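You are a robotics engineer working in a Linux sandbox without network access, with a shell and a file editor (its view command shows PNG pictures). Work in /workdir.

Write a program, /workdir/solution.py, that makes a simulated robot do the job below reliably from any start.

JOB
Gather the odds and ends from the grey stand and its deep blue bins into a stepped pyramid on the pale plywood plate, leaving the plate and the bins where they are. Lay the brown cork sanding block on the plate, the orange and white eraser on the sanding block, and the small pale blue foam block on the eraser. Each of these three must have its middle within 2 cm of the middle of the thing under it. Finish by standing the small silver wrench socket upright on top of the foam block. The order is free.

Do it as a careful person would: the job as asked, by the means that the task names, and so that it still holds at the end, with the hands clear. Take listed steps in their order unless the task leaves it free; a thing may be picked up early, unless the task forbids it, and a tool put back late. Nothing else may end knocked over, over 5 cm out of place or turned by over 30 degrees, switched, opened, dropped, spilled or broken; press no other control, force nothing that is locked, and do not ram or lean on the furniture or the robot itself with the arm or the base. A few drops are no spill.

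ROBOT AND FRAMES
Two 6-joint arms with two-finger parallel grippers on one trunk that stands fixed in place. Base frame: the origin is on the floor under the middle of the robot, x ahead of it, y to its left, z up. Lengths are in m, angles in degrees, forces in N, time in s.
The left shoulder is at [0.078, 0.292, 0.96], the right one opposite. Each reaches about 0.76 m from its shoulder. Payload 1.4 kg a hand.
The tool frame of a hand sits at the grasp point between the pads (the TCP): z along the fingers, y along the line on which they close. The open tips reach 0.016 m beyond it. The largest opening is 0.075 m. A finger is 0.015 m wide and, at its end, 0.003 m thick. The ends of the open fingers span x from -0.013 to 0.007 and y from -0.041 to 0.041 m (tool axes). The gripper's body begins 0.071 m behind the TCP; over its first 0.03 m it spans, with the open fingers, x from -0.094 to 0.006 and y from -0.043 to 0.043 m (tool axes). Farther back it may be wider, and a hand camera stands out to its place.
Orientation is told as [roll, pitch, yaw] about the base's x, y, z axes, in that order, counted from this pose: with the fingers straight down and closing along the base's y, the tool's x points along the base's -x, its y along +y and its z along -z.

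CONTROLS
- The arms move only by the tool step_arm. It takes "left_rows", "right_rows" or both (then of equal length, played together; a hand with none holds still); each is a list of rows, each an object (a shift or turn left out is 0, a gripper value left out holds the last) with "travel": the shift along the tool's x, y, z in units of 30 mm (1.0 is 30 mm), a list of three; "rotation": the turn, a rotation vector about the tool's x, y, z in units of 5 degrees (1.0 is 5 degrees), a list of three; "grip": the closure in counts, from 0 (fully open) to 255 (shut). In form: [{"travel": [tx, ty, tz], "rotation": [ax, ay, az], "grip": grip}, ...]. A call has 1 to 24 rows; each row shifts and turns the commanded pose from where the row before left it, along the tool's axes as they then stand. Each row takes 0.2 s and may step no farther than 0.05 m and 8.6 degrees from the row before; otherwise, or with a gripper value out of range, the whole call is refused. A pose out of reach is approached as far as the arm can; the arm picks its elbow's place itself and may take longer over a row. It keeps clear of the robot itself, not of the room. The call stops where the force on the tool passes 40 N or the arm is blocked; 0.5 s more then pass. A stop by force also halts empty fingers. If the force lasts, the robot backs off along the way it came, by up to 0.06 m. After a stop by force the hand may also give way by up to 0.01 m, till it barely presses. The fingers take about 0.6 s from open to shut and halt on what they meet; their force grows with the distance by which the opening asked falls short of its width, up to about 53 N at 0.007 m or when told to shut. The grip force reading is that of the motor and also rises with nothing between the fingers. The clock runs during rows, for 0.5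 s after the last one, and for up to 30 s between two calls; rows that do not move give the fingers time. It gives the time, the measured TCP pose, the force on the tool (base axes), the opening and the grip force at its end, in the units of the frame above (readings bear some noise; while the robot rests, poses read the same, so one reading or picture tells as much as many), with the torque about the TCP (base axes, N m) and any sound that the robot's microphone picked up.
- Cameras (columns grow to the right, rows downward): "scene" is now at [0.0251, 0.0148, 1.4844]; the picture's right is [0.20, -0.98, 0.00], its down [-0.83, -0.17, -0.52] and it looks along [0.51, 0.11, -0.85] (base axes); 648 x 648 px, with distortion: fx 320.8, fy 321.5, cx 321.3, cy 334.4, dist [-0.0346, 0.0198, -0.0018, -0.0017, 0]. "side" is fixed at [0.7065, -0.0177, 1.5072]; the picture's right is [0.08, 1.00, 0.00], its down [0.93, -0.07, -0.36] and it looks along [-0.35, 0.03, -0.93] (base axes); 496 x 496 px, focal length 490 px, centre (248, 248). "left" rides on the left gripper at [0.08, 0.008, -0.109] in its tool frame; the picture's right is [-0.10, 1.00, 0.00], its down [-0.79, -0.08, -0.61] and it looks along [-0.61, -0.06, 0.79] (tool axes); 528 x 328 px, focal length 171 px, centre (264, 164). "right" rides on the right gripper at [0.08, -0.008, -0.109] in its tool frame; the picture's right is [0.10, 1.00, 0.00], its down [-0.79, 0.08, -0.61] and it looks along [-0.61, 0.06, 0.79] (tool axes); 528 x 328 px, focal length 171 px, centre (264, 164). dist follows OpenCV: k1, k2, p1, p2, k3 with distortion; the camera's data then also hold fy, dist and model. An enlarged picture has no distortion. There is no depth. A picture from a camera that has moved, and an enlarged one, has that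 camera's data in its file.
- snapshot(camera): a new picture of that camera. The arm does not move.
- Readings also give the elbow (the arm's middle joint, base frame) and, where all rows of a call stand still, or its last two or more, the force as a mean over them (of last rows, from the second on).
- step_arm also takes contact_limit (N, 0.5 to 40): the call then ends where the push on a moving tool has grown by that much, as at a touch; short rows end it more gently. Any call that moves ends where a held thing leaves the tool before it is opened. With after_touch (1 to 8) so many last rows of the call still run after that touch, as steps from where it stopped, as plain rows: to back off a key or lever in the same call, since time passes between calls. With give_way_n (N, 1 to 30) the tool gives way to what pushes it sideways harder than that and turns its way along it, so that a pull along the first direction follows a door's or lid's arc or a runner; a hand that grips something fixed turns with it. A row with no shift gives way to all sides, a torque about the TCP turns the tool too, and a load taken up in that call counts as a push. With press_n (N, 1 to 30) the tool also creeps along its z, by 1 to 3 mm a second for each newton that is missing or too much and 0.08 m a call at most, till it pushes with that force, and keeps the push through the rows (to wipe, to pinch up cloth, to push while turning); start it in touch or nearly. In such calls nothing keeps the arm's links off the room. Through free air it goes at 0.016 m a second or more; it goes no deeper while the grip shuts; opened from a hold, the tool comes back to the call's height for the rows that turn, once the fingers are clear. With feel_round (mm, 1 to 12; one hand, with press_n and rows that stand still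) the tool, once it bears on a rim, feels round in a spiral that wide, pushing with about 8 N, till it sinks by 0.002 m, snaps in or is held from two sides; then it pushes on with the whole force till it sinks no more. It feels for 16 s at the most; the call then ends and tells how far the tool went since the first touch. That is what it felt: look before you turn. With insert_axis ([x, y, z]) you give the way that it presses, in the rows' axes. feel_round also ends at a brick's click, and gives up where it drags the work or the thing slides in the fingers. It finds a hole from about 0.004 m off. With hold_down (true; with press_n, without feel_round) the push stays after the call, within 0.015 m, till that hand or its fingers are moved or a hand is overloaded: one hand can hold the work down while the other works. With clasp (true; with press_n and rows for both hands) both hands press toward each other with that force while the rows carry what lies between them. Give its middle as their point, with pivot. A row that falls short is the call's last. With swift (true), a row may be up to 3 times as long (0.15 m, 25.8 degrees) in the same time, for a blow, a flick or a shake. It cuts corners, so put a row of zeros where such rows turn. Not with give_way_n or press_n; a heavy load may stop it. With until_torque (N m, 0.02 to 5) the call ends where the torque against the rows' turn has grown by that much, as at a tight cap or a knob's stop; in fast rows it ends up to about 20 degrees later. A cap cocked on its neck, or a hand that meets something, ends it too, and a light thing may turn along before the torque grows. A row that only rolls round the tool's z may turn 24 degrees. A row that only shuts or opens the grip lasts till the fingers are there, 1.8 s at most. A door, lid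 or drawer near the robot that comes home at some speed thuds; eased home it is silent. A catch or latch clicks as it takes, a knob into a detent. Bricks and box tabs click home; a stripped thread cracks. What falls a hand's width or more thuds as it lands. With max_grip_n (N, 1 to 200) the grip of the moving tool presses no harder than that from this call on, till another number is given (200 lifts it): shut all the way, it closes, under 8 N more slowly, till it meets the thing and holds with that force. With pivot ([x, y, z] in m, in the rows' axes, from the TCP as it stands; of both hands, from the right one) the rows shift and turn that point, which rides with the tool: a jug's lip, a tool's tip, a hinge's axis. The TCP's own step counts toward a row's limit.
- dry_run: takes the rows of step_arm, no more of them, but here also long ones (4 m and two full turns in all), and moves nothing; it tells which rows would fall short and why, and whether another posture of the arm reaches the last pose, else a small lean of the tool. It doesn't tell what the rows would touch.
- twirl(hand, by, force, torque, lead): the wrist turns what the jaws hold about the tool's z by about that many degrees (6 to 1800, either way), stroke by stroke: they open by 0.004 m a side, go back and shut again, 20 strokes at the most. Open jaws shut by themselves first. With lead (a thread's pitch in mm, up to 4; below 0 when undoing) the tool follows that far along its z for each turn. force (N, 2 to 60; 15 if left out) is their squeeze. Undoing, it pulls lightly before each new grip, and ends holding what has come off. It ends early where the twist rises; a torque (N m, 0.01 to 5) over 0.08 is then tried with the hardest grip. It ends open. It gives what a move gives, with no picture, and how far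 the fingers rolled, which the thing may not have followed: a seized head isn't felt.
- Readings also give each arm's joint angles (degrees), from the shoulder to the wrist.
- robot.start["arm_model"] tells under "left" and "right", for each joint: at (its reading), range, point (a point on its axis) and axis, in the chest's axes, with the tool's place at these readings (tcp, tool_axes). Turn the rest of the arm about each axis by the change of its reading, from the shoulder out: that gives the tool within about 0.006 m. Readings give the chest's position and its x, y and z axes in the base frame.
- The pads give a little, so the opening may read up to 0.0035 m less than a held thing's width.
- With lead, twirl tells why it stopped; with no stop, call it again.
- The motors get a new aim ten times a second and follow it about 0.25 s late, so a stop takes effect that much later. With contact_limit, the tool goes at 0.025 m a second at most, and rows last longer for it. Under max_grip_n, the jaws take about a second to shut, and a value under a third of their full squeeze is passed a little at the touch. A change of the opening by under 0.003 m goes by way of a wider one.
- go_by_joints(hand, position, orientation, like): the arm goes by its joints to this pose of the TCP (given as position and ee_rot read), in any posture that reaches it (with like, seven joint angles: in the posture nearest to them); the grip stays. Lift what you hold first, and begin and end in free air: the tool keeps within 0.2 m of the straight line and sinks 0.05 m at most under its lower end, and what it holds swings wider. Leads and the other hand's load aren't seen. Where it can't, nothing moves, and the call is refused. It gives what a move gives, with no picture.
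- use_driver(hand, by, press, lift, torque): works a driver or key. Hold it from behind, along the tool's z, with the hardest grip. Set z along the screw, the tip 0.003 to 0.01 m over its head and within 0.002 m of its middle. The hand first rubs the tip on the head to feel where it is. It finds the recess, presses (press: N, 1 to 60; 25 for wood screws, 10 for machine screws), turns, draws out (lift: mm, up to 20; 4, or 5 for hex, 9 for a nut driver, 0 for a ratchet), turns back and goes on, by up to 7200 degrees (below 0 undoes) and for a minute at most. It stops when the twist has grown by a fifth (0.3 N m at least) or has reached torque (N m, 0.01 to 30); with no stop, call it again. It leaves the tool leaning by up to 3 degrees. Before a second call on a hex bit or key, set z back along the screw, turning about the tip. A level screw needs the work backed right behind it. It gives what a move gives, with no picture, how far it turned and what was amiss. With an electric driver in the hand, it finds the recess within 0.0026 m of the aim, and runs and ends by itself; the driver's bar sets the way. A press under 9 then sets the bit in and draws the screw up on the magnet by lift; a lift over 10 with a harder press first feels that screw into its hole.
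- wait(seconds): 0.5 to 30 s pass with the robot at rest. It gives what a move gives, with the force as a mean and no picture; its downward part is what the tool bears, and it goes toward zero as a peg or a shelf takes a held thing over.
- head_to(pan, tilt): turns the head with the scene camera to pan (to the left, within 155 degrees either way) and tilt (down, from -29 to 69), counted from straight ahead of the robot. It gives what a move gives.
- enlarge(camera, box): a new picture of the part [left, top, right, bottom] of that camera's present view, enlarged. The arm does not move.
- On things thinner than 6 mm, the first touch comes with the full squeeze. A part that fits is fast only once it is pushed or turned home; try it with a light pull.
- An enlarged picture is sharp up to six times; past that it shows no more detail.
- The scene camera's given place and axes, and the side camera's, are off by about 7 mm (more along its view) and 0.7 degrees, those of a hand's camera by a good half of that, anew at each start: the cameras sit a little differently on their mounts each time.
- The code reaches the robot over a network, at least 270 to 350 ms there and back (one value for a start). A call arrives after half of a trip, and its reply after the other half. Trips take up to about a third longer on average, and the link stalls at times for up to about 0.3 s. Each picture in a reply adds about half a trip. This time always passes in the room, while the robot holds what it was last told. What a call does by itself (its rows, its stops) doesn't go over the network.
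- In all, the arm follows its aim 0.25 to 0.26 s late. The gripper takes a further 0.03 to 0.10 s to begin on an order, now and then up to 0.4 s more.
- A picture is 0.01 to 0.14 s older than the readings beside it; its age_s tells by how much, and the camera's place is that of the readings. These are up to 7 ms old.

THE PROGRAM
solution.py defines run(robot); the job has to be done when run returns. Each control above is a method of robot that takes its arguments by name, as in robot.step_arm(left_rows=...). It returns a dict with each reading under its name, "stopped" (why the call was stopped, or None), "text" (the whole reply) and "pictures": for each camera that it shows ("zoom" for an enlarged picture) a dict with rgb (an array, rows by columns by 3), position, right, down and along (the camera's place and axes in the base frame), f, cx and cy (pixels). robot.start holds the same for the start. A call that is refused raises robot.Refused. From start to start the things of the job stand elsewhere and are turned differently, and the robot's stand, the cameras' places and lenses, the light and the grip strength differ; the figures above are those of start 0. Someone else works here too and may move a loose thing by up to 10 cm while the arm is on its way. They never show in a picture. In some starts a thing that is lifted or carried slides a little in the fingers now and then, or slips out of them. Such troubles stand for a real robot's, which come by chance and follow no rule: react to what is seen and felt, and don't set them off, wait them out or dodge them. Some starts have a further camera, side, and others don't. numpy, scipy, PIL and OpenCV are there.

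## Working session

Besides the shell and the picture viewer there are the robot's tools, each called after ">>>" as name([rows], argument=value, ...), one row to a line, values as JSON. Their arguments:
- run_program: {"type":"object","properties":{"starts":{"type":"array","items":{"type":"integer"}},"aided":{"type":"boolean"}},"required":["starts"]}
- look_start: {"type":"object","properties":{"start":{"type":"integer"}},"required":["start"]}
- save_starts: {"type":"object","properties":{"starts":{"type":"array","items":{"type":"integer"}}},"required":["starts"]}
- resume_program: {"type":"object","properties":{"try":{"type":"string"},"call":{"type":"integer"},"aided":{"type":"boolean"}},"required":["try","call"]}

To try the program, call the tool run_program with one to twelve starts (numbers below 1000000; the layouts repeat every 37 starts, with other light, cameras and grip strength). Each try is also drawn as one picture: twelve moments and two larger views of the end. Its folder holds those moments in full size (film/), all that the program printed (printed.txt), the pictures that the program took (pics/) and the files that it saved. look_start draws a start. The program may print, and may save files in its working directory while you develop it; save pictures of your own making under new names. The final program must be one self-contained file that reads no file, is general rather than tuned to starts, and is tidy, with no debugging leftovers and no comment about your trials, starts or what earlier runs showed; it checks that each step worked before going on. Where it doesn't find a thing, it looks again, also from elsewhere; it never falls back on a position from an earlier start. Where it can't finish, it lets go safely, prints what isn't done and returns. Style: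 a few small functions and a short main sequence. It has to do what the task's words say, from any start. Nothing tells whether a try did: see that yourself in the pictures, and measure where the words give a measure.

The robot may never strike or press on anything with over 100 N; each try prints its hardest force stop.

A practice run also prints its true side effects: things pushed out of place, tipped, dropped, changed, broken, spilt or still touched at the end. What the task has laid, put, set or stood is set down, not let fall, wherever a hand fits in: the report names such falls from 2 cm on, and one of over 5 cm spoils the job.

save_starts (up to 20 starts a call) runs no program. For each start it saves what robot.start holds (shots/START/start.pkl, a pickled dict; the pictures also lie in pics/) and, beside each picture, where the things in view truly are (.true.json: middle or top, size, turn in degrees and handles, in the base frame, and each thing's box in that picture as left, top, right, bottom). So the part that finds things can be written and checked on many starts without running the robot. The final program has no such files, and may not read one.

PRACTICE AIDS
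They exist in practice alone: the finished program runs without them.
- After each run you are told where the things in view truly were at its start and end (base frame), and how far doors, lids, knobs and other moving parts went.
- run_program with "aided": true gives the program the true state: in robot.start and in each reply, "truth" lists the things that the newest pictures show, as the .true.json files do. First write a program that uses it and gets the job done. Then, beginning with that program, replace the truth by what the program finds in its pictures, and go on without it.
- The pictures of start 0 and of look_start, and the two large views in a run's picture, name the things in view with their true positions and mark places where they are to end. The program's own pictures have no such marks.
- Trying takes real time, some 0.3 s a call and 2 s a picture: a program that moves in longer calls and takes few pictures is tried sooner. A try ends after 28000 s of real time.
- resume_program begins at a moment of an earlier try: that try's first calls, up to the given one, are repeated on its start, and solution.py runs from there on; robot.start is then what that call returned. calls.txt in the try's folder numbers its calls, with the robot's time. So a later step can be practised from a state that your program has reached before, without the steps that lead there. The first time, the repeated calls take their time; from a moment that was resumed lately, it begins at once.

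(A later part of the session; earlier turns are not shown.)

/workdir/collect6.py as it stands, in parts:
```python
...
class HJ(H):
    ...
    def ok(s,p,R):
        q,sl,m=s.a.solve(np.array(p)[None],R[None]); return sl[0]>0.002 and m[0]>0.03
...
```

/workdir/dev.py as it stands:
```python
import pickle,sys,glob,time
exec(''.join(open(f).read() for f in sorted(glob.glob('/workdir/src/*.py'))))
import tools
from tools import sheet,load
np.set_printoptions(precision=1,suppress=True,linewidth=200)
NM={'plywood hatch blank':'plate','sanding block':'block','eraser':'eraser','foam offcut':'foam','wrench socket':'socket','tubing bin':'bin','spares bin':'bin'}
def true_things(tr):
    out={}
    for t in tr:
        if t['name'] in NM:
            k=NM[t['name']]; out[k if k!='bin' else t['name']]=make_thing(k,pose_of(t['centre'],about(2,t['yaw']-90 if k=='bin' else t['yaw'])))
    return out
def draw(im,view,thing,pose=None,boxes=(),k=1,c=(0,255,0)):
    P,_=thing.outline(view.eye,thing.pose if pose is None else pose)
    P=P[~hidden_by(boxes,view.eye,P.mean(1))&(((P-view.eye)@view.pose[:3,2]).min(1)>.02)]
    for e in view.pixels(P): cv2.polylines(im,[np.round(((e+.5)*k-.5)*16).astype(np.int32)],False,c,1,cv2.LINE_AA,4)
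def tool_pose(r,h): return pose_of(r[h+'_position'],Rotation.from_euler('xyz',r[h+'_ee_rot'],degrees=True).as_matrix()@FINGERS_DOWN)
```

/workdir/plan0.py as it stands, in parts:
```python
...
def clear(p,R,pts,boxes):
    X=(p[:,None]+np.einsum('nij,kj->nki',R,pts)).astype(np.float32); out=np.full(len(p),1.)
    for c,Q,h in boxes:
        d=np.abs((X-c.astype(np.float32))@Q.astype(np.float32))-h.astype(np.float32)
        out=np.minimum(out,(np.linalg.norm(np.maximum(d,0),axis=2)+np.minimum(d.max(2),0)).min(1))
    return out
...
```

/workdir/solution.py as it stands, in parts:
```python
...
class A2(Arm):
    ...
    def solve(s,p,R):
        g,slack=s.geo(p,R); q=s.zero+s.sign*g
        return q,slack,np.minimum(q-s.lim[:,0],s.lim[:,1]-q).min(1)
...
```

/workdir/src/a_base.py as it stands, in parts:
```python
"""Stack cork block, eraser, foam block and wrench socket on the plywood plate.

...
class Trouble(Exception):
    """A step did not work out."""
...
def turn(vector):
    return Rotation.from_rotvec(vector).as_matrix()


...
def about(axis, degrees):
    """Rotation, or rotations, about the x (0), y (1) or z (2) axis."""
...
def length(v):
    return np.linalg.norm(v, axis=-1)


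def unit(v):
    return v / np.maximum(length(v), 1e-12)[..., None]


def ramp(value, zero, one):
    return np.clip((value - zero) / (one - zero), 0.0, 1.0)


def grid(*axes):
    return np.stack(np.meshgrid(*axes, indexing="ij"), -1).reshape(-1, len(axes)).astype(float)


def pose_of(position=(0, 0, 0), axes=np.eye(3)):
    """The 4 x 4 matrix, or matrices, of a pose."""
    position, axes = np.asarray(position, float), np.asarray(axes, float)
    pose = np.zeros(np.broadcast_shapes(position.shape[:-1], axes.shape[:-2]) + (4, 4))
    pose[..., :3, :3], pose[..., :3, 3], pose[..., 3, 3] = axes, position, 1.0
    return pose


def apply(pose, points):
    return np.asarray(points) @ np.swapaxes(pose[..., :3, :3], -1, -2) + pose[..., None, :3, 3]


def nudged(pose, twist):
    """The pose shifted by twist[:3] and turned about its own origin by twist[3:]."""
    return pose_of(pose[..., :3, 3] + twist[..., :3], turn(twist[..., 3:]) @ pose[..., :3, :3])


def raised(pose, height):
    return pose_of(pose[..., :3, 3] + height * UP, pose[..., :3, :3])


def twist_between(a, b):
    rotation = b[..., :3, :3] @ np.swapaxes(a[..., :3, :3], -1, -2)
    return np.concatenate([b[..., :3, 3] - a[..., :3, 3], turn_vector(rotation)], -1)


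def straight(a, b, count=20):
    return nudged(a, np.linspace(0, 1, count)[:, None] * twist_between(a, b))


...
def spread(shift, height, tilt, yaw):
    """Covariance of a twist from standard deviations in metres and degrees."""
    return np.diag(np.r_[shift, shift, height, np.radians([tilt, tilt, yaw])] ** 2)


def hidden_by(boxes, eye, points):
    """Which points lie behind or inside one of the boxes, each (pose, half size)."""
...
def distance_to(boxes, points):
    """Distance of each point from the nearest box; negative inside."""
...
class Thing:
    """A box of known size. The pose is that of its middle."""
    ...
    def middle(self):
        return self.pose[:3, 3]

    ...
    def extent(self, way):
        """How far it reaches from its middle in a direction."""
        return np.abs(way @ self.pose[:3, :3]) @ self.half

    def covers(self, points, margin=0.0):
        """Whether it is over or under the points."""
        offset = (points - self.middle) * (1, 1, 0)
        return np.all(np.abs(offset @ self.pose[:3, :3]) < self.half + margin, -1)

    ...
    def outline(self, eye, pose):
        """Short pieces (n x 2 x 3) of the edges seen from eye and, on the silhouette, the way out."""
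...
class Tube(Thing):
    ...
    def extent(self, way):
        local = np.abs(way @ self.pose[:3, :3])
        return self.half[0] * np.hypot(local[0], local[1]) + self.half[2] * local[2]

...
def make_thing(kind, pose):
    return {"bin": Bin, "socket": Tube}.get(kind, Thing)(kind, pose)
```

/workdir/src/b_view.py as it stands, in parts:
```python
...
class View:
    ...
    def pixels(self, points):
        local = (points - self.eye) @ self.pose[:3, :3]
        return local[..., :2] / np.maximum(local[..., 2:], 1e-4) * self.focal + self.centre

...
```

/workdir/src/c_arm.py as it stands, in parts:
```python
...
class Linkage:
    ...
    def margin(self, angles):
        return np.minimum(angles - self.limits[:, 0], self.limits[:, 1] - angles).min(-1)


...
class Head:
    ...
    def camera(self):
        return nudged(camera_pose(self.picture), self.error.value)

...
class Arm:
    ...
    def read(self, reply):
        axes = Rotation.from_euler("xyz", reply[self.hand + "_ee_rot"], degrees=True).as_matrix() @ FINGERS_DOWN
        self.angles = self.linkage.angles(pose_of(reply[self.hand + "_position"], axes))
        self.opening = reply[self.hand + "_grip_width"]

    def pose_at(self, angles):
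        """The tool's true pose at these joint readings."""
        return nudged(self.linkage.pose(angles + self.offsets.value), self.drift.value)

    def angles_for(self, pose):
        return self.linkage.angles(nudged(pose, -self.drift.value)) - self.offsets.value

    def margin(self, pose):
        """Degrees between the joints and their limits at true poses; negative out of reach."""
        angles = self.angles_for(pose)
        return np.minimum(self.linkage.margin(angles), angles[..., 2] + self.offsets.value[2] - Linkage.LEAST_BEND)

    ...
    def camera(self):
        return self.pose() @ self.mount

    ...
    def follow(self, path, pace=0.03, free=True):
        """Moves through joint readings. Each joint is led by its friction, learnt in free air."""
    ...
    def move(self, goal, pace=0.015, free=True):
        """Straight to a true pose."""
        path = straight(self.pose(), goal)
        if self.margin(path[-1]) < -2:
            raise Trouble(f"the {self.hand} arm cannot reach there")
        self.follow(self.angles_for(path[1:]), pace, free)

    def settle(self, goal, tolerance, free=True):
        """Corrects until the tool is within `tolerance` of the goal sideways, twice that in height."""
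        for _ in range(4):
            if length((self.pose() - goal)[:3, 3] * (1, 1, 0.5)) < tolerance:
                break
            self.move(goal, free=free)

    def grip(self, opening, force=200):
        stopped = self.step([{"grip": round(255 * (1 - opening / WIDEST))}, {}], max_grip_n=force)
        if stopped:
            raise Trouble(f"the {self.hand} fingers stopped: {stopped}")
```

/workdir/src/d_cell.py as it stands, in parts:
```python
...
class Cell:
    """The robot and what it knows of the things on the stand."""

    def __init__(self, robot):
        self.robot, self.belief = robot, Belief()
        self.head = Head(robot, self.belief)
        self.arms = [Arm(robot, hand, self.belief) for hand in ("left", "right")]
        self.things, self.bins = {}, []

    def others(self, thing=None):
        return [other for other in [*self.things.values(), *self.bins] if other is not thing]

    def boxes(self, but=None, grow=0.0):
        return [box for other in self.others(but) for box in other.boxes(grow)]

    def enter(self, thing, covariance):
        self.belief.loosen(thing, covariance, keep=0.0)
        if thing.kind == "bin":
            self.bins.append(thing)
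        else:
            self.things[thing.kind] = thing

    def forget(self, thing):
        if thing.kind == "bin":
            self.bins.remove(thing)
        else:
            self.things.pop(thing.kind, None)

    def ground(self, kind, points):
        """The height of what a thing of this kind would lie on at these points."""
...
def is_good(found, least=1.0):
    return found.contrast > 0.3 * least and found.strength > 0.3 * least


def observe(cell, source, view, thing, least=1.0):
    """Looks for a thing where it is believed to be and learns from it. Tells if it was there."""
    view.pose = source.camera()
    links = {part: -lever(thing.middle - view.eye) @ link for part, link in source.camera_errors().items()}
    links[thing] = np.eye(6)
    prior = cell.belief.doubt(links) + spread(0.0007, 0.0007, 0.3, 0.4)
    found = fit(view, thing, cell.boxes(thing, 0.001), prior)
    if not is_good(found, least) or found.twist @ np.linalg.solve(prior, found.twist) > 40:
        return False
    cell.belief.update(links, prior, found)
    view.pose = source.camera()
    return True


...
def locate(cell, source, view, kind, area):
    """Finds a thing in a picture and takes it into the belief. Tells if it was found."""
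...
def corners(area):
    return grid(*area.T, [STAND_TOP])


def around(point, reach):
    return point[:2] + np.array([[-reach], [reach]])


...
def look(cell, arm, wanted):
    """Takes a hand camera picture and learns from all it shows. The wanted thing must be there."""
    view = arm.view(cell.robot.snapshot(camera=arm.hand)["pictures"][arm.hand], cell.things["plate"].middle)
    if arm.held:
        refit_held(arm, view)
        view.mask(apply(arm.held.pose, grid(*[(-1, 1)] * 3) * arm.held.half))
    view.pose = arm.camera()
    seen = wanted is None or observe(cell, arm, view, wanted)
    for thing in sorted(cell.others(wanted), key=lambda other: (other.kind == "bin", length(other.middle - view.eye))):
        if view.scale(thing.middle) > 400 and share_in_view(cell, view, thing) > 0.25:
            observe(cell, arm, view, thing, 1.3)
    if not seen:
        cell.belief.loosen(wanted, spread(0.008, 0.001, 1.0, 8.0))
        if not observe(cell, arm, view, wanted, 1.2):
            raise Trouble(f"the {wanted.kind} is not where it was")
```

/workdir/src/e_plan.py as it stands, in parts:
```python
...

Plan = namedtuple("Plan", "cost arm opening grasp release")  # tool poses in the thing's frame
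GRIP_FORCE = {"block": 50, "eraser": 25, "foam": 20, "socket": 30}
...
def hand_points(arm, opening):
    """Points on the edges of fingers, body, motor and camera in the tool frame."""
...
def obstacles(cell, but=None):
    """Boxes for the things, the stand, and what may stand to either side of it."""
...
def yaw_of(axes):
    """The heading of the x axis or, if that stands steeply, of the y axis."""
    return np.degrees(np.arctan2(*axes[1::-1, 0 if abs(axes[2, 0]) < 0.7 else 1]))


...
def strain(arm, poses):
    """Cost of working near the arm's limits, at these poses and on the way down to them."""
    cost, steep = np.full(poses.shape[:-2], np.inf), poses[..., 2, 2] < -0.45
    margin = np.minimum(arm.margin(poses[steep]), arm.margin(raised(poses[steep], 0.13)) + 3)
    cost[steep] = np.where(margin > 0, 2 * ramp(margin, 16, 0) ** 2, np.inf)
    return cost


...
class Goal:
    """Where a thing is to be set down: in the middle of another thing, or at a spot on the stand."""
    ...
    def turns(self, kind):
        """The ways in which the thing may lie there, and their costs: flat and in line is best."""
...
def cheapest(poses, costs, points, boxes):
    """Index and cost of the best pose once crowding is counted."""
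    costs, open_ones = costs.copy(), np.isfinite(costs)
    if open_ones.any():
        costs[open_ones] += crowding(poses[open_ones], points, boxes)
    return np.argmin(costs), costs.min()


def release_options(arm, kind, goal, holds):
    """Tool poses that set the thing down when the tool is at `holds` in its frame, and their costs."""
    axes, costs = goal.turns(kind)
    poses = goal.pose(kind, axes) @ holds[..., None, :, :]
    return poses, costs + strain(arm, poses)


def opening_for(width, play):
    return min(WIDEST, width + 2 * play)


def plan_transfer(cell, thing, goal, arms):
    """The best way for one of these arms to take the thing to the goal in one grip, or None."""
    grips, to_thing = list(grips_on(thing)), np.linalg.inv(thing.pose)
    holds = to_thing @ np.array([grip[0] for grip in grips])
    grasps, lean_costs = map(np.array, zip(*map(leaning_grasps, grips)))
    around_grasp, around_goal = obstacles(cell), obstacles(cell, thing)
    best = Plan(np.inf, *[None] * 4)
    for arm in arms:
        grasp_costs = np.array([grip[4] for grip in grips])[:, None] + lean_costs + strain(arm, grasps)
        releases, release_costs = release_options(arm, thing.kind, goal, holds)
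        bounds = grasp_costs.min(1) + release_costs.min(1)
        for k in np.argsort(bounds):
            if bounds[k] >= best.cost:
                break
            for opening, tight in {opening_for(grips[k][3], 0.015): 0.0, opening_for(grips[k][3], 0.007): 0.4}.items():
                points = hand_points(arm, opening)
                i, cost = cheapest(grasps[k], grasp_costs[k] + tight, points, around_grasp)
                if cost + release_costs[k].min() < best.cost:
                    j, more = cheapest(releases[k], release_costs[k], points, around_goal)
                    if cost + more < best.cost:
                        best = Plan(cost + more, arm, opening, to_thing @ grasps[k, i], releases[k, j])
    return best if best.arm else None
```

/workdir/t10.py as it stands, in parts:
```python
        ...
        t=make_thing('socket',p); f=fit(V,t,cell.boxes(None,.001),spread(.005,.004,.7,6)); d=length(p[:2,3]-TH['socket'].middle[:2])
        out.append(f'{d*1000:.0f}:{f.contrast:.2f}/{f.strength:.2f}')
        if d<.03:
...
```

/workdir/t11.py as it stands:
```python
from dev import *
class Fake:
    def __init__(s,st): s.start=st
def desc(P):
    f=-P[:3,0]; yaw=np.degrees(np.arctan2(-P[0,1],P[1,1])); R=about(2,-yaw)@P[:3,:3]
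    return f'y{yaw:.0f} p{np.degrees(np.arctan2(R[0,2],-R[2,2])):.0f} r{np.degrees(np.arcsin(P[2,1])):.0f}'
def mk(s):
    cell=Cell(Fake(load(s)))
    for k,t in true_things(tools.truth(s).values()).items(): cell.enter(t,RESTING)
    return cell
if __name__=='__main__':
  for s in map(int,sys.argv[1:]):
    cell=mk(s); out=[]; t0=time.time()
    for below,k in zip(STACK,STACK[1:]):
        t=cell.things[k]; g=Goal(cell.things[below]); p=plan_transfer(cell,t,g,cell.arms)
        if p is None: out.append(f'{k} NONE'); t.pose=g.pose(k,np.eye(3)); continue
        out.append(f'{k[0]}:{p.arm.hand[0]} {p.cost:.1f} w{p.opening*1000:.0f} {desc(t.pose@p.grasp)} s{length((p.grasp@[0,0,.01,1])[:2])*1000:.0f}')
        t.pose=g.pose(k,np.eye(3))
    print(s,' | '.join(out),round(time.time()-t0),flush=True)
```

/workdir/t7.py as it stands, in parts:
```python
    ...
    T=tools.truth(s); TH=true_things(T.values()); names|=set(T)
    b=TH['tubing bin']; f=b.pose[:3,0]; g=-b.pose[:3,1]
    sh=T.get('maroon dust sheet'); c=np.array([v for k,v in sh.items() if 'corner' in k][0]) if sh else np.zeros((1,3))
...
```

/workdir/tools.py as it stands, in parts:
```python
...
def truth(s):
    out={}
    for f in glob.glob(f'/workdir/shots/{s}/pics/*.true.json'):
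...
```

```bash
cd /workdir && cat > t12.py <<'EOF'
from t11 import *
rng=np.random.default_rng(0)
for s in (7,25):
  cell=mk(s); t=cell.things['foam']; B=obstacles(cell,t)[:-3]; B=[b for o in cell.bins for b in o.boxes()]
  for arm in cell.arms:
   for k in range(4):
    H=about(2,yaw_of(t.pose)+90*k); w=2*t.extent(H[:,1])+.012; pts=hand_points(arm,w)
    for ymax in (10,22):
      def ev(X):
        R=H@about(2,X[:,0])@about(0,X[:,1])@about(1,-X[:,2])@FINGERS_DOWN
        c=t.middle+X[:,3:4]*H[:,0]+(.005+X[:,4:5])*UP
        P=pose_of(c-R@np.array([-.004,0,.010]),R); m=arm.margin(P); ok=m>2; cl=np.full(len(X),-1.)
        if ok.any():
            Q=np.float32(apply(P[ok],pts)); cl[ok]=np.min([distance_to(B,Q+np.float32(h*UP)).min(1) for h in (0,.02)],0)
        return cl,m
      lo=np.array([-ymax,-25,-45,-.005,0]);hi=np.array([ymax,25,56,.005,.003])
      X=rng.uniform(lo,hi,(6000,5))
      for it in range(4):
        cl,m=ev(X); top=X[np.argsort(-cl)[:20]]; best=cl.max(),m[cl.argmax()],top[0]
        X=np.clip(np.repeat(top,40,0)+rng.normal(size=(800,5))*(hi-lo)*.04/(it+1),lo,hi)
      if best[0]>0.0005: print(s,arm.hand,k,'yaw',round(yaw_of(H)),'w',round(w,3),'clear',round(best[0]*1000,1),'margin',round(best[1]),best[2][:3],best[2][3:]*1000)
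EOF
python t12.py
```

```text
7 right 0 yaw 135 w 0.037 clear 0.7 margin 3 [-16.6 -16.   24.9] [-0.8  2.1]
7 right 2 yaw -45 w 0.037 clear 0.8 margin 40 [-0.3 15.3 10.8] [-5.   2.6]
7 right 2 yaw -45 w 0.037 clear 0.8 margin 23 [-1.3  6.1 13.8] [0.4 2.1]
7 right 3 yaw 45 w 0.047 clear 4.7 margin 4 [ -0.7 -11.6   6.7] [-3.2  3. ]
7 right 3 yaw 45 w 0.047 clear 5.1 margin 4 [  0.3 -10.3   6.9] [-4.1  2.8]
25 right 0 yaw 135 w 0.037 clear 0.6 margin 8 [-20.3 -16.8  26.4] [-1.3  1.9]
25 right 2 yaw -45 w 0.037 clear 0.8 margin 21 [-2.9  8.1 14.1] [-3.6  2.2]
25 right 2 yaw -45 w 0.037 clear 0.7 margin 6 [-6.5  4.4 16.3] [0.1 3. ]
25 right 3 yaw 45 w 0.047 clear 1.0 margin 2 [  1.8 -11.5   9.1] [-3.6  2.6]
```

```bash
cd /workdir && df -h . | tail -1 && python - <<'EOF'
s=open('src/e_plan.py').read()
s=s.replace('''        grasp_costs = np.array([grip[4] for grip in grips])[:, None] + lean_costs + strain(arm, grasps)
''','''        grasp_costs = np.array([grip[4] for grip in grips])[:, None] + lean_costs + strain(arm, grasps)
''')
s=s.replace('''    margin = np.minimum(arm.margin(poses[steep]), arm.margin(raised(poses[steep], 0.13)) + 3)
    cost[steep] = np.where(margin > 0, 2 * ramp(margin, 16, 0) ** 2, np.inf)
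''','''    margin = np.minimum(arm.margin(poses[steep]), arm.margin(raised(poses[steep], 0.13)) + 3)
    swing = length(poses[steep][:, :3, 1] - arm.pose()[:3, 1])
    cost[steep] = np.where(margin > 0, 2 * ramp(margin, 16, 0) ** 2 + 0.15 * swing, np.inf)
''')
s+='''

def free_spots(cell, thing, near):
    """Goals on clear parts of the stand between the things first seen there, those near a point first."""
    axes = about(2, yaw_of(cell.bins[0].pose))
    taken = np.array(cell.seen_on_stand) @ axes
    spots = grid(*(np.arange(low, high, 0.01) for low, high in zip(taken.min(0)[:2], taken.max(0)[:2])), [STAND_TOP]) @ axes.T
    spots = spots[distance_to(cell.boxes(thing, 0.02), np.float32(spots)) > thing.half.max()]
    spots = spots[cell.ground("plate", spots) == STAND_TOP]
    for _ in range(8):
        if len(spots):
            spot = spots[np.argmin(length(spots - near))]
            spots = spots[length(spots - spot) > 0.06]
            yield Goal(spot=spot)


def plan_route(cell, thing, goal):
    """The first leg of the best way to the goal: straight there or, to grip anew, by way of the stand."""
    plan = plan_transfer(cell, thing, goal, cell.arms) if goal else None
    best = (plan.cost, plan, goal) if plan else (np.inf, None, None)
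    for stop in free_spots(cell, thing, cell.things["plate"].middle) if best[0] > 4.5 else ():
        first = plan_transfer(cell, thing, stop, cell.arms)
        if first and first.cost + 1.5 < best[0]:
            lying, thing.pose = thing.pose, first.release
            second = plan_transfer(cell, thing, goal, cell.arms) if goal else first._replace(cost=0.0)
            thing.pose = lying
            if second and first.cost + 1.5 + second.cost < best[0]:
                best = (first.cost + 1.5 + second.cost, first, stop)
    if best[1] is None:
        raise Trouble(f"no hand can take the {thing.kind} where it belongs")
    return best[1:]
'''
s=s.replace("best = Plan(cost + more, arm, opening, to_thing @ grasps[k, i], releases[k, j])","best = Plan(cost + more, arm, opening, to_thing @ grasps[k, i],\n                                    releases[k, j] @ np.linalg.inv(holds[k]))")
s=s.replace('''"cost arm opening grasp release")  # tool poses in the thing's frame''','''"cost arm opening grasp release")  # the tool in the thing's frame; the thing at its goal''')
open('src/e_plan.py','w').write(s)
s=open('src/d_cell.py').read()
s=s.replace("self.things, self.bins = {}, []","self.things, self.bins, self.seen_on_stand = {}, [], []")
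s=s.replace('''        if not observe(cell, arm, view, wanted, 1.2):
            raise Trouble(f"the {wanted.kind} is not where it was")
''','''        if not observe(cell, arm, view, wanted, 1.2):
            cell.forget(wanted)
            locate(cell, arm, view, wanted.kind, around(wanted.middle, 0.13))
            raise Trouble(f"the {wanted.kind} is not where it was")
''')
open('src/d_cell.py','w').write(s)
EOF
cat > src/f_work.py <<'EOF'


# ---------------------------------------------------------------- moving things

def swept_points(arm):
    """Points of the hand and of what it holds, in the tool frame."""
    load = apply(arm.held.pose, grid(*[np.linspace(-1, 1, 5)] * 3) * arm.held.half) if arm.held else np.zeros((0, 3))
    return np.vstack([hand_points(arm, arm.opening), load])


def is_clear(cell, arm, poses, gap=0.025):
    points = np.float32(apply(poses, swept_points(arm)))
    return points[..., 2].min() > STAND_TOP + gap and distance_to(cell.boxes(), points).min() > gap


def hovering(cell, arm, pose, least=0.06):
    """The pose raised until the hand is well clear of everything."""
    lifts = np.arange(least, 0.25, 0.01)
    return raised(pose, next((lift for lift in lifts if is_clear(cell, arm, raised(pose, lift))), lifts[-1]))


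def back_off(cell, arm, least=0.0):
    """Straight up, until the hand is well clear of everything."""
    goal = hovering(cell, arm, arm.pose(), least)
    if goal[2, 3] > arm.pose()[2, 3] + 0.005:
        arm.move(goal)


def travel(cell, arm, goal):
    """By the joints to a pose in free air, no higher on the way than need be."""
    start = arm.pose()
    for level in np.arange(min(start[2, 3], goal[2, 3]), 1.1, 0.02):
        up, over = (raised(pose, max(0.0, level - pose[2, 3])) for pose in (start, goal))
        sweep = np.linspace(arm.angles_for(up), arm.angles_for(over), 30)
        if is_clear(cell, arm, arm.pose_at(sweep[1:]), 0.02):
            return arm.follow(np.vstack([arm.angles_for(straight(start, up)), sweep, arm.angles_for(straight(over, goal))]))
    raise Trouble(f"the {arm.hand} arm has no clear way")


def park(cell, arm):
    """Out of the head camera's view and the other arm's way."""
    goal = pose_of((0.34, 0.3 * arm.side, 1.08), about(1, -40) @ FINGERS_DOWN)
    if length((arm.pose() - goal)[:3, 3]) > 0.04:
        back_off(cell, arm)
        travel(cell, arm, goal)


def descend(cell, arm, target, stops):
    """Down toward target() in stages, each (height above it, the thing that must be in view there)."""
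    for height, wanted in stops:
        if arm.pose()[2, 3] > target()[2, 3] + height + 0.012:
            arm.move(raised(target(), height))
            look(cell, arm, wanted)
        arm.settle(raised(target(), min(height, arm.pose()[2, 3] - target()[2, 3])), 0.001 + 0.03 * height)


def hover_to_grip(cell, thing, plan, goal):
    """Brings the hand over the thing, looks, and plans again with what it saw."""
    arm = plan.arm
    park(cell, cell.arms[arm is cell.arms[0]])
    for _ in range(3):
        if abs(arm.opening - plan.opening) > 0.003:
            arm.grip(plan.opening)
        travel(cell, arm, hovering(cell, arm, thing.pose @ plan.grasp))
        look(cell, arm, thing)
        plan = plan_transfer(cell, thing, goal, [arm])
        if plan is None:
            raise Trouble(f"the {arm.hand} hand cannot get at the {thing.kind}")
        way = twist_between(arm.pose(), thing.pose @ plan.grasp)
        if length(way[:2]) < 0.008 and length(way[3:]) < 0.1 and abs(arm.opening - plan.opening) < 0.003:
            break
    return plan


def as_gripped(thing, tool):
    """The thing in the tool frame once the pads have centred and squared it."""
    pose = np.linalg.inv(tool) @ thing.pose
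    across = pose[1, :3]
    face = np.sign(across) * (np.abs(across) == np.abs(across).max())
    if thing.kind == "socket" and not face[2]:
        face = unit(across * (1, 1, 0))
    return make_thing(thing.kind, pose_of(pose[:3, 3] * (1, 0, 1), turn(np.cross(pose[:3, :3] @ face, (0, 1, 0))) @ pose[:3, :3]))


def check_hold(arm):
    if abs(arm.opening - 2 * arm.held.extent(np.array([0, 1, 0])) + 0.001) > 0.005:
        kind, arm.held = arm.held.kind, None
        raise Trouble(f"the {kind} is not between the fingers")


def pick(cell, thing, plan, goal):
    plan = hover_to_grip(cell, thing, plan, goal)
    arm, depth = plan.arm, 0.65 * (thing.top - thing.foot)

    def target():
        return thing.pose @ plan.grasp

    descend(cell, arm, target, [(0.06, thing), (depth + 0.012, thing)])
    arm.move(target(), 0.01, free=False)
    look(cell, arm, thing)
    arm.settle(target(), 0.0025, free=False)
    if length((arm.pose() - target())[:3, 3]) > 0.007:
        raise Trouble(f"the fingers did not get round the {thing.kind}")
    cell.forget(thing)
    arm.held = as_gripped(thing, arm.pose())
    arm.grip(0.0, GRIP_FORCE[thing.kind])
    check_hold(arm)
    back_off(cell, arm, 0.03)
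    return arm


def hover_to_release(cell, arm, goal):
    """Carries the held thing over the goal and looks. Gives how it is to lie and how far to open."""
    kind, width = arm.held.kind, arm.opening
    for _ in range(3):
        check_hold(arm)
        poses, costs = release_options(arm, kind, goal, np.linalg.inv(arm.held.pose))
        options = [(*cheapest(poses, costs + tight, hand_points(arm, opening), obstacles(cell)), opening)
                   for opening, tight in ((opening_for(width, 0.015), 0.0), (opening_for(width, 0.007), 0.4))]
        index, cost, opening = min(options, key=lambda option: option[1])
        if not np.isfinite(cost):
            return None
        way = twist_between(arm.pose(), poses[index])
        if _ and length(way[:2]) < 0.008 and length(way[3:]) < 0.1:
            break
        travel(cell, arm, hovering(cell, arm, poses[index], 0.045))
        look(cell, arm, goal.support)
    return goal.turns(kind)[0][index], opening


def set_down(cell, arm, goal):
    """Sets the held thing down at the goal or, where this grip does not allow it, on the stand."""
    for goal in itertools.chain([goal] if goal else [], free_spots(cell, arm.held, arm.pose()[:3, 3])):
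        choice = hover_to_release(cell, arm, goal)
        if choice:
            break
    else:
        raise Trouble(f"there is no room to set the {arm.held.kind} down")
    thing, (axes, opening) = arm.held, choice

    def target():
        return goal.pose(thing.kind, axes) @ np.linalg.inv(thing.pose)

    descend(cell, arm, target, [(0.045, goal.support), (0.01, None)])
    check_hold(arm)
    arm.move(raised(target(), -0.002), 0.005, free=False)
    placed = goal.pose(thing.kind, axes)
    placed[:2, 3] = (arm.pose() @ thing.pose)[:2, 3]
    arm.grip(opening)
    arm.held, thing.pose = None, placed
    cell.enter(thing, spread(0.003, 0.0004, 0.4, 4.0))
    back_off(cell, arm, 0.05)
    look(cell, arm, thing)


# ---------------------------------------------------------------- the job

def missing(cell):
    known = list(cell.things) + [arm.held.kind for arm in cell.arms if arm.held]
    return ["bin"] * (2 - len(cell.bins)) + [kind for kind in STACK if kind not in known]


def survey(cell):
    """Finds whatever is not known, with the head camera."""
    if not missing(cell):
        return
    for arm in cell.arms:
        park(cell, arm)
    view = cell.head.view(corners(WORK_AREA))
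    for kind in missing(cell):
        locate(cell, cell.head, view, kind, WORK_AREA)
    if missing(cell):
        raise Trouble("not found: " + ", ".join(missing(cell)))
    cell.seen_on_stand += [thing.middle for thing in cell.others()]


def rests_on(thing, support):
    return abs(thing.foot - support.top) < 0.004 and support.covers(thing.middle)


def is_stacked(cell, kind):
    """Whether it lies flat, safely and centred on the thing that belongs under it."""
    thing, support = cell.things.get(kind), cell.things.get(STACK[STACK.index(kind) - 1])
    return bool(thing and support and rests_on(thing, support) and support.covers(thing.middle, -0.004)
                and length((thing.middle - support.middle)[:2]) < 0.015
                and (kind == "foam" or abs(thing.pose[2, 2]) > 0.95))


def not_done(cell):
    return [kind for kind in STACK[1:] if not is_stacked(cell, kind)]


def next_move(cell):
    """The kind to move next and its goal; None for a thing that only has to get out of the way."""
    kind = not_done(cell)[0]
    support = cell.things[STACK[STACK.index(kind) - 1]]
    for arm in cell.arms:
        if arm.held:
            return arm.held.kind, Goal(support) if arm.held.kind == kind else None
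    pile = [support, cell.things[kind]]
    for upper in STACK[STACK.index(kind) + 1:]:
        pile += [cell.things[upper]] * any(rests_on(cell.things[upper], lower) for lower in pile)
    return (kind, Goal(support)) if len(pile) == 2 else (pile[-1].kind, None)


def move_next(cell):
    kind, goal = next_move(cell)
    arm = next((arm for arm in cell.arms if arm.held), None)
    if arm is None:
        plan, goal = plan_route(cell, cell.things[kind], goal)
        arm = pick(cell, cell.things[kind], plan, goal)
    set_down(cell, arm, goal)


def final_check(cell):
    """With both hands clear, the head camera must see the whole stack."""
    for arm in cell.arms:
        park(cell, arm)
    view = cell.head.view(corners(around(cell.things["plate"].middle, 0.1)))
    for kind in STACK:
        if not observe(cell, cell.head, view, cell.things[kind], 0.8):
            cell.forget(cell.things[kind])
    return not not_done(cell)


def recover(cell):
    """After trouble: open empty hands a little and lift both clear."""
    for arm in cell.arms:
        try:
            if arm.held:
                check_hold(arm)
        except Trouble as trouble:
            print(trouble)
        try:
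            if not arm.held and arm.opening < 0.04:
                arm.grip(0.045)
            back_off(cell, arm)
        except Trouble as trouble:
            print(trouble)


def run(robot):
    cell = Cell(robot)
    for _ in range(16):
        try:
            survey(cell)
            if not_done(cell):
                move_next(cell)
            elif final_check(cell):
                print("The stack stands.")
                return
        except Trouble as trouble:
            print(trouble)
            recover(cell)
    print("Not stacked:", ", ".join(not_done(cell)))
EOF
cat > tail.py <<'EOF'


# ---- debug tail
import pickle as _pk, sys as _sys, types as _ty, io as _io, time as _time, traceback as _tb
_G = globals()
_m = _ty.ModuleType('solmod'); _sys.modules['solmod'] = _m
for _k, _v in list(_G.items()):
    if isinstance(_v, type) and _v.__module__ == Thing.__module__ or _k in ('Thing', 'Fit', 'Plan'):
        setattr(_m, _k, _v)
for _v in list(vars(_m).values()):
    if isinstance(_v, type): _v.__module__ = 'solmod'
_NM = {'plywood hatch blank':'plate','sanding block':'block','eraser':'eraser','foam offcut':'foam','wrench socket':'socket','tubing bin':'bin0','spares bin':'bin1'}
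class _S: calls=[]; t=0; truth={}; cell=None; log=None; n=0; states={}; fits=[]; view=None
np.set_printoptions(precision=1, suppress=True, linewidth=220)
def _log(*a): print(f'[{_S.n:3d} {_S.t:5.1f}]', *a, file=_S.log, flush=True)
class _P(_pk.Pickler):
    def persistent_id(s, o):
        if isinstance(o, _Robot): return 'robot'
        if isinstance(o, np.ndarray) and o.shape == (648, 648, 3): return 'rgb'
def _state():
    b = _io.BytesIO(); _P(b).dump(_S.cell); return b.getvalue()
class _Robot:
    def __init__(s, r): s._r = r; s.start = r.start; s.Refused = r.Refused; s._keep('start', {}, r.start)
    def _keep(s, name, k, r):
        _S.t = r.get('t', _S.t)
        for t in r.get('truth') or []:
            if t['name'] in _NM:
                o = _S.truth.get(_NM[t['name']])
                if o and length(np.subtract(o['centre'], t['centre'])) > 0.002 and _NM[t['name']] not in [a.held.kind for a in _S.cell.arms if a.held]:
                    _log('   TRUTH moved', _NM[t['name']], np.subtract(t['centre'], o['centre']) * 1000, 'tilt', t.get('tilt'))
                _S.truth[_NM[t['name']]] = t
        c = {a: b for a, b in r.items() if a != 'pictures'}
        c['pictures'] = {n: {**p, 'rgb': cv2.imencode('.png', np.ascontiguousarray(p['rgb']))[1]} for n, p in (r.get('pictures') or {}).items()}
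        _S.calls.append((name, k, c, _state() if _S.cell and c['pictures'] else None))
        if r.get('stopped'): _log('   STOPPED', r['stopped'])
        if 'thud' in r.get('text', ''): _log('   THUD')
    def __getattr__(s, name):
        def f(**k):
            r = getattr(s._r, name)(**k); _S.n += 1; s._keep(name, k, r); return r
        return f
def _wrap(owner, name):
    def deco(w):
        old = owner[name] if isinstance(owner, dict) else getattr(owner, name)
        new = lambda *a, **k: w(old, *a, **k)
        owner.__setitem__(name, new) if isinstance(owner, dict) else setattr(owner, name, new)
    return deco
@_wrap(Cell, '__init__')
def _(old, c, r): old(c, r); _S.cell = c
@_wrap(_G, 'fit')
def _(old, view, thing, boxes, prior):
    f = old(view, thing, boxes, prior); _S.view = view
    P = thing.outline(view.eye, nudged(thing.pose, f.twist))[0]
    P = P[~hidden_by(boxes, view.eye, P.mean(1)) & (((P - view.eye) @ view.pose[:3, 2]).min(1) > .02)]
    _S.fits.append((_S.n, thing.kind, f.contrast, f.strength, f.twist @ np.linalg.solve(prior, f.twist), f.twist, view.pixels(P), is_good(f, 1.3)))
    return f
def _fs(k): return ' '.join(f'{x[1][:3]}:{x[2]:.2f}/{x[3]:.2f}/{x[4]:.0f}' for x in _S.fits[k:][:9])
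@_wrap(_G, 'look')
def _(old, cell, arm, wanted):
    k = len(_S.fits); p = arm.pose(); w = wanted.middle.copy() if wanted else 0; h = arm.held.pose.copy() if arm.held else None
    try: old(cell, arm, wanted)
    finally:
        rel = ((wanted.middle - w if wanted else 0) - (arm.pose() - p)[:3, 3]) * 1000
        e = twist_between(h, arm.held.pose) if arm.held else None
        _log('  look', arm.hand[0], f'z{p[2,3]:.3f}', 'jump', rel, '' if e is None else f'held {e[[0,2]]*1000} {np.degrees(e[4]):.1f}', _fs(k))
@_wrap(_G, 'observe')
def _(old, cell, source, view, thing, least=1.0):
    k = len(_S.fits); r = old(cell, source, view, thing, least)
    if source is cell.head:
        t = _S.truth.get(thing.kind)
        _log('  head', r, _fs(k), thing.middle * 1000, (thing.middle - t['centre']) * 1000 if t else '')
    return r
@_wrap(Arm, 'follow')
def _(old, arm, path, pace=0.03, free=True):
    d = length((arm.pose_at(path[-1]) - arm.pose())[:3, 3])
    try: old(arm, path, pace, free)
    finally: _log('    move', arm.hand[0], f'{d*1000:.0f}', 'miss', (arm.pose() - arm.pose_at(path[-1]))[:3, 3] * 1000)
@_wrap(Arm, 'grip')
def _(old, arm, opening, force=200):
    try: old(arm, opening, force)
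    finally:
        t = _S.truth.get(arm.held.kind) if arm.held else None
        _log('    grip', f'{opening:.4f} -> {arm.opening:.4f}', ((arm.pose() @ arm.held.pose)[:3, 3] - t['centre']) * 1000 if t else '')
def _desc(P):
    yaw = np.degrees(np.arctan2(-P[0,1], P[1,1])); R = about(2, -yaw) @ P[:3,:3]
    return f'y{yaw:.0f} p{np.degrees(np.arctan2(R[0,2],-R[2,2])):.0f} r{np.degrees(np.arcsin(P[2,1])):.0f}'
@_wrap(_G, 'hover_to_grip')
def _(old, cell, thing, plan, goal):
    _log('PICK', thing.kind, plan.arm.hand, f'{plan.cost:.1f}', _desc(thing.pose @ plan.grasp), 'to', goal.support.kind if goal.support else goal.spot * 1000)
    p = old(cell, thing, plan, goal); _log(' plan', f'{p.cost:.1f} w{p.opening*1000:.0f}', _desc(thing.pose @ p.grasp), p.grasp[:3, 3] * 1000); return p
@_wrap(_G, 'set_down')
def _(old, cell, arm, goal):
    k = arm.held.kind; _log('PLACE', k); old(cell, arm, goal)
    if goal and goal.support:
        t, u = _S.truth.get(k), _S.truth.get(goal.support.kind)
        _log('PLACED', k, 'believed', (cell.things[k].middle - goal.support.middle) * 1000, 'true', np.subtract(t['centre'], u['centre']) * 1000 if t and u else '')
@_wrap(_G, 'recover')
def _(old, cell): _log('TROUBLE', _sys.exc_info()[1]); old(cell)
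_run = run
def run(robot):
    _S.log = open('trace.txt', 'w'); _S.calls = []; _S.fits = []; _S.n = 0; _S.cell = None; _S.truth = {}
    try: _run(_Robot(robot))
    except Exception: _log('CRASH', _tb.format_exc()); raise
    finally: _pk.dump((_S.calls, _S.fits), open('log.pkl', 'wb')); _log('END')
EOF
cat > build.sh <<'EOF'
#!/bin/bash
cd /workdir; cat src/*.py > solution.py; [ "$1" = final ] || cat tail.py >> solution.py; python -c "import solution" && wc -l solution.py
EOF
chmod +x build.sh && ./build.sh
```

```text
/dev/vda        252G  1.8G   80G   3% /
1424 solution.py
```

>>> run_program(starts=[3], aided=true)

```text
start 3: the program crashed; ended at 104 s after 62 calls; force stops 0; side effects: none; picture: runs/008_start3/film.png
truly, at the start (base frame, m): sanding block middle [0.618, 0.018, 0.615], turned 180.0 degrees; plywood hatch blank middle [0.358, 0.033, 0.606], turned -146.0 degrees; eraser middle [0.387, 0.264, 0.61], turned 180.0 degrees; foam offcut middle [0.557, 0.244, 0.615], turned 180.0 degrees; wrench socket middle [0.443, -0.125, 0.614], turned -128.0 degrees; tubing bin middle [0.387, 0.264, 0.662], turned 180.0 degrees; spares bin middle [0.557, 0.264, 0.662], turned 180.0 degrees; maroon dust sheet middle [0.297, 0.501, 0.67], its own corners [[0.621, 0.532, 0.372], [-0.008, 0.516, 0.382], [-0.042, 0.474, 0.484], [0.616, 0.474, 0.492]], 7% lying open
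truly, at the end (base frame, m): sanding block middle [0.36, 0.035, 0.627], turned -146.0 degrees; plywood hatch blank middle [0.358, 0.033, 0.606], turned -146.0 degrees; eraser middle [0.361, 0.035, 0.648], turned 33.0 degrees; foam offcut middle [0.557, 0.244, 0.615], turned 180.0 degrees; wrench socket middle [0.443, -0.125, 0.614], turned -128.0 degrees; spares bin middle [0.557, 0.264, 0.662], turned 180.0 degrees; tubing bin middle [0.387, 0.264, 0.662], turned 180.0 degrees; blue parts bin middle [0.786, 0.269, 0.637], turned -169.0 degrees; spanner middle [0.788, 0.254, 0.608], turned -92.0 degrees; maroon dust sheet middle [0.297, 0.501, 0.67], its own corners [[0.621, 0.532, 0.372], [-0.008, 0.516, 0.382], [-0.042, 0.474, 0.484], [0.616, 0.474, 0.492]], 7% lying open
Traceback (most recent call last):
  File "solution.py", line 1422, in run
    try: _run(_Robot(robot))
         ~~~~^^^^^^^^^^^^^^^
  File "solution.py", line 1314, in run
    move_next(cell)
    ~~~~~~~~~^^^^^^
  File "solution.py", line 1277, in move_next
    arm = pick(cell, cell.things[kind], plan, goal)
  File "solution.py", line 1166, in pick
    look(cell, arm, thing)
    ~~~~^^^^^^^^^^^^^^^^^^
  File "solution.py", line 1365, in <lambda>
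    new = lambda *a, **k: w(old, *a, **k)
                          ~^^^^^^^^^^^^^^
  File "solution.py", line 1381, in _
    try: old(cell, arm, wanted)
         ~~~^^^^^^^^^^^^^^^^^^^
  File "solution.py", line 884, in look
    if view.scale(thing.middle) > 400 and share_in_view(cell, view, thing) > 0.25:
                                          ~~~~~~~~~~~~~^^^^^^^^^^^^^^^^^^^
  File "solution.py", line 788, in share_in_view
    points = thing.outline(view.eye, thing.pose)[0].mean(1)
             ~~~~~~~~~~~~~^^^^^^^^^^^^^^^^^^^^^^
  File "solution.py", line 187, in outline
    return apply(pose, np.array(pieces)), np.array(outward) @ pose[:3, :3].T
           ~~~~~^^^^^^^^^^^^^^^^^^^^^^^^
  File "solution.py", line 85, in apply
    return np.asarray(points) @ np.swapaxes(pose[..., :3, :3], -1, -2) + pose[..., None, :3, 3]
           ~~~~~~~~~~~~~~~~~~~^~~~~~~~~~~~~~~~~~~~~~~~~~~~~~~~~~~~~~~~
ValueError: matmul: Input operand 1 has a mismatch in its core dimension 0, with gufunc signature (n?,k),(k,m?)->(n?,m?) (size 3 is different from 0)
```

```bash
cd /workdir && cut -c1-200 runs/008_start3/trace.txt | head -90
```

```text
[  1   2.7]     move l 216 miss [-3.4 -0.8  1.9]
[  2   6.2]     move r 330 miss [-0.6 -0.8  3.2]
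[  3   6.2]   head True bin:0.65/0.63/5 [388.2 249.1 662.5] 
[  3   6.2]   head True bin:0.83/0.62/1 [557.4 245.2 662.5] 
[  3   6.2]   head True pla:0.99/0.65/1 [355.8  12.2 606. ] [ -2.2 -20.8   0. ]
[  3   6.2]   head True blo:0.99/0.71/0 [617.4  -3.3 615. ] [ -0.6 -21.3   0. ]
[  4   6.2]   head True era:0.96/0.74/0 [383. 246. 610.] [ -4. -18.   0.]
[  5   6.2]   head True foa:0.92/0.65/0 [555.4 225.1 615. ] [ -1.6 -18.9   0. ]
[  6   6.2]   head False soc:1.25/0.29/6 [776.4 301.1 614. ] [333.4 426.1   0. ]
[  7   6.2]   head True soc:1.17/0.50/0 [ 441.8 -148.9  614. ] [ -1.2 -23.9  -0. ]
[  7   6.2] PICK block right 1.4 y-0 p40 r-0 to plate
[  8  17.7]     move r 562 miss [-3.2 -0.9 -3.6]
[  9  17.7]   look r z0.681 jump [ 1.9 24.3 -0.3]  blo:0.96/0.67/7 bin:0.87/0.71/0
[ 10  19.7]     move r 26 miss [1.  2.4 1.7]
[ 11  19.7]   look r z0.685 jump [ 0.3 -0.1  0.9]  blo:0.99/0.66/1 bin:0.85/0.72/0
[ 11  19.7]  plan 1.6 w75 y-0 p44 r0 [-17.3  -0.    8.7]
[ 12  22.1]     move r 29 miss [-2.3 -2.2 -1.9]
[ 13  22.1]   look r z0.653 jump [ 1.  -1.1  0.3]  blo:0.98/0.68/2 bin:0.77/0.70/0
[ 14  23.9]     move r 3 miss [ 0.1 -1.7 -1.1]
[ 15  25.5]     move r 28 miss [-1.  -0.1 -1. ]
[ 16  25.5]   look r z0.623 jump [-1.4  2.1  0.6]  blo:0.82/0.60/3 bin:0.69/0.72/0
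[ 17  28.1]     grip 0.0000 -> 0.0609 [ 4.2 -7.5  0.3]
[ 18  29.8]     move r 30 miss [-5.7 -3.8 -9.9]
[ 18  29.8] PLACE block
[ 19  32.9]     move r 258 miss [ 1.6 -0.2 -2.3]
[ 20  32.9]   look r z0.677 jump [1.4 6.  2.1] held [ 0.7 -1.2] 0.2 blo:0.99/0.80/1 pla:1.00/0.58/3 soc:1.03/0.60/1 bin:0.89/0.61/3
[ 21  35.1]     move r 6 miss [ 1.7  2.9 -0.1]
[ 22  36.4]     move r 3 miss [-1.3 -1.6 -0.8]
[ 23  38.0]     move r 31 miss [ 1.   1.2 -0.5]
[ 24  38.0]   look r z0.644 jump [ 0.2 -0.5  0.6] held [ 0.5 -0.8] 0.2 blo:0.96/0.79/1 pla:1.00/0.55/0 soc:0.60/0.52/1 bin:0.87/0.65/1
[ 25  40.4]     move r 11 miss [1.2 2.3 2.6]
[ 26  42.3]     grip 0.0750 -> 0.0749 [-1.5 -6.9  1. ]
[ 27  44.4]     move r 50 miss [3.1 3.4 3.1]
[ 28  44.4]   look r z0.688 jump [-0.6 -1.1 -0.6]  blo:0.99/0.74/0 soc:1.19/0.57/1 bin:0.77/0.65/0
[ 28  44.4] PLACED block believed [ 0.1  1.1 21.1] true [ 2.  2. 21.]
[ 28  44.4] PICK eraser left 2.8 y90 p0 r3 to block
[ 29  50.6]     move r 509 miss [-2.5 -0.1  3.3]
[ 30  54.7]     move l 355 miss [-2.4  1.2 -3.3]
[ 31  54.7]   look l z0.730 jump [2.6 1.2 0.4]  era:1.00/0.59/3 bin:0.73/0.73/7
[ 32  57.4]     move l 8 miss [-0.7  0.7 -1.4]
[ 33  57.4]   look l z0.734 jump [-0.3  0.2  1.4]  era:1.00/0.82/1 foa:0.00/0.00/0 bin:0.68/0.70/1
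[ 33  57.4]  plan 3.7 w75 y91 p-12 r3 [-0.7  0.7 15.2]
[ 34  60.4]     move l 47 miss [2.3 0.8 0.6]
[ 35  60.4]   look l z0.686 jump [ 0.3  1.5 -1.4]  era:1.00/0.60/2
[ 36  62.8]     move l 42 miss [-0.   0.2  0.3]
[ 37  62.8]   look l z0.645 jump [-0.9  1.3 -0.8]  era:1.00/0.77/1
[ 38  65.0]     move l 21 miss [-0.2 -0.1 -0.1]
[ 39  65.0]   look l z0.625 jump [-0.6  1.1 -0.2]  era:1.00/0.79/1
[ 40  67.7]     grip 0.0000 -> 0.0612 [-3.5 -4.  -0.5]
[ 41  70.2]     move l 90 miss [ 0.3 -0.1 -0.7]
[ 41  70.2] PLACE eraser
[ 43  77.4]     move l 232 miss [ 0.1 -0.8 -0.1]
[ 44  77.4]   look l z0.708 jump [-8.2 -0.8 -0.9] held [-0.1  0. ] -0.7 era:1.00/0.64/1 blo:1.00/0.65/5 pla:0.98/0.68/6 bin:0.58/0.68/2 bin:0.88/0.56/1
[ 45  79.4]     move l 8 miss [ 0.3 -0.1  0.2]
[ 46  81.1]     move l 35 miss [ 0.3 -0.4 -0.5]
[ 47  81.1]   look l z0.673 jump [-1.3  0.  -0.1] held [-0.1  0.1] -0.5 era:0.94/0.62/0 blo:1.00/0.66/1 pla:0.98/0.68/1
[ 48  83.0]     move l 2 miss [-0.1  0.6 -2. ]
[ 49  84.9]     move l 10 miss [ 0.1 -0.5  3.4]
[ 50  86.4]     grip 0.0750 -> 0.0750 [-5.6 -5.1 -0.1]
[ 51  88.5]     move l 50 miss [-1.5  1.9 -0.8]
[ 52  88.5]   look l z0.713 jump [0.9 0.  1. ]  era:1.00/0.72/0 blo:1.00/0.67/2 pla:0.98/0.68/1 bin:0.58/0.65/0 bin:0.82/0.57/0
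[ 52  88.5] PLACED eraser believed [ 0.9 -0.1 20.9] true [ 1.  0. 21.]
[ 52  88.5] PICK foam left 0.2 y-89 p12 r0 to eraser
[ 53  90.5]     grip 0.0650 -> 0.0651 
[ 54  94.8]     move l 294 miss [ 0.3 -0.2  2. ]
[ 55  94.8]   look l z0.710 jump [ 1.6  3.3 -0.1]  foa:0.94/0.73/1
[ 55  94.8]  plan 0.3 w65 y-90 p12 r-0 [ 0.   5.5 12.2]
[ 56  96.9]     move l 23 miss [-1.6 -0.3 -0.1]
[ 57  96.9]   look l z0.687 jump [-0.3  1.2  0.1]  foa:0.96/0.72/1
[ 58  99.1]     move l 33 miss [ 1.8 -1.5  0.5]
[ 59  99.1]   look l z0.654 jump [-0.3  0.6 -0.2]  foa:0.90/0.73/0
[ 60 100.9]     move l 3 miss [ 0.6  0.5 -1.2]
[ 61 102.8]     move l 25 miss [-1.1 -0.9 -0.4]
[ 62 102.8]   look l z0.627 jump [-0.7 -0.6  0.3]  foa:0.95/0.71/1
[ 62 102.8] CRASH Traceback (most recent call last):
  File "solution.py", line 1422, in run
    try: _run(_Robot(robot))
         ~~~~^^^^^^^^^^^^^^^
  File "solution.py", line 1314, in run
    move_next(cell)
    ~~~~~~~~~^^^^^^
  File "solution.py", line 1277, in move_next
    arm = pick(cell, cell.things[kind], plan, goal)
  File "solution.py", line 1166, in pick
    look(cell, arm, thing)
    ~~~~^^^^^^^^^^^^^^^^^^
  File "solution.py", line 1365, in <lambda>
    new = lambda *a, **k: w(old, *a, **k)
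                          ~^^^^^^^^^^^^^^
  File "solution.py", line 1381, in _
```

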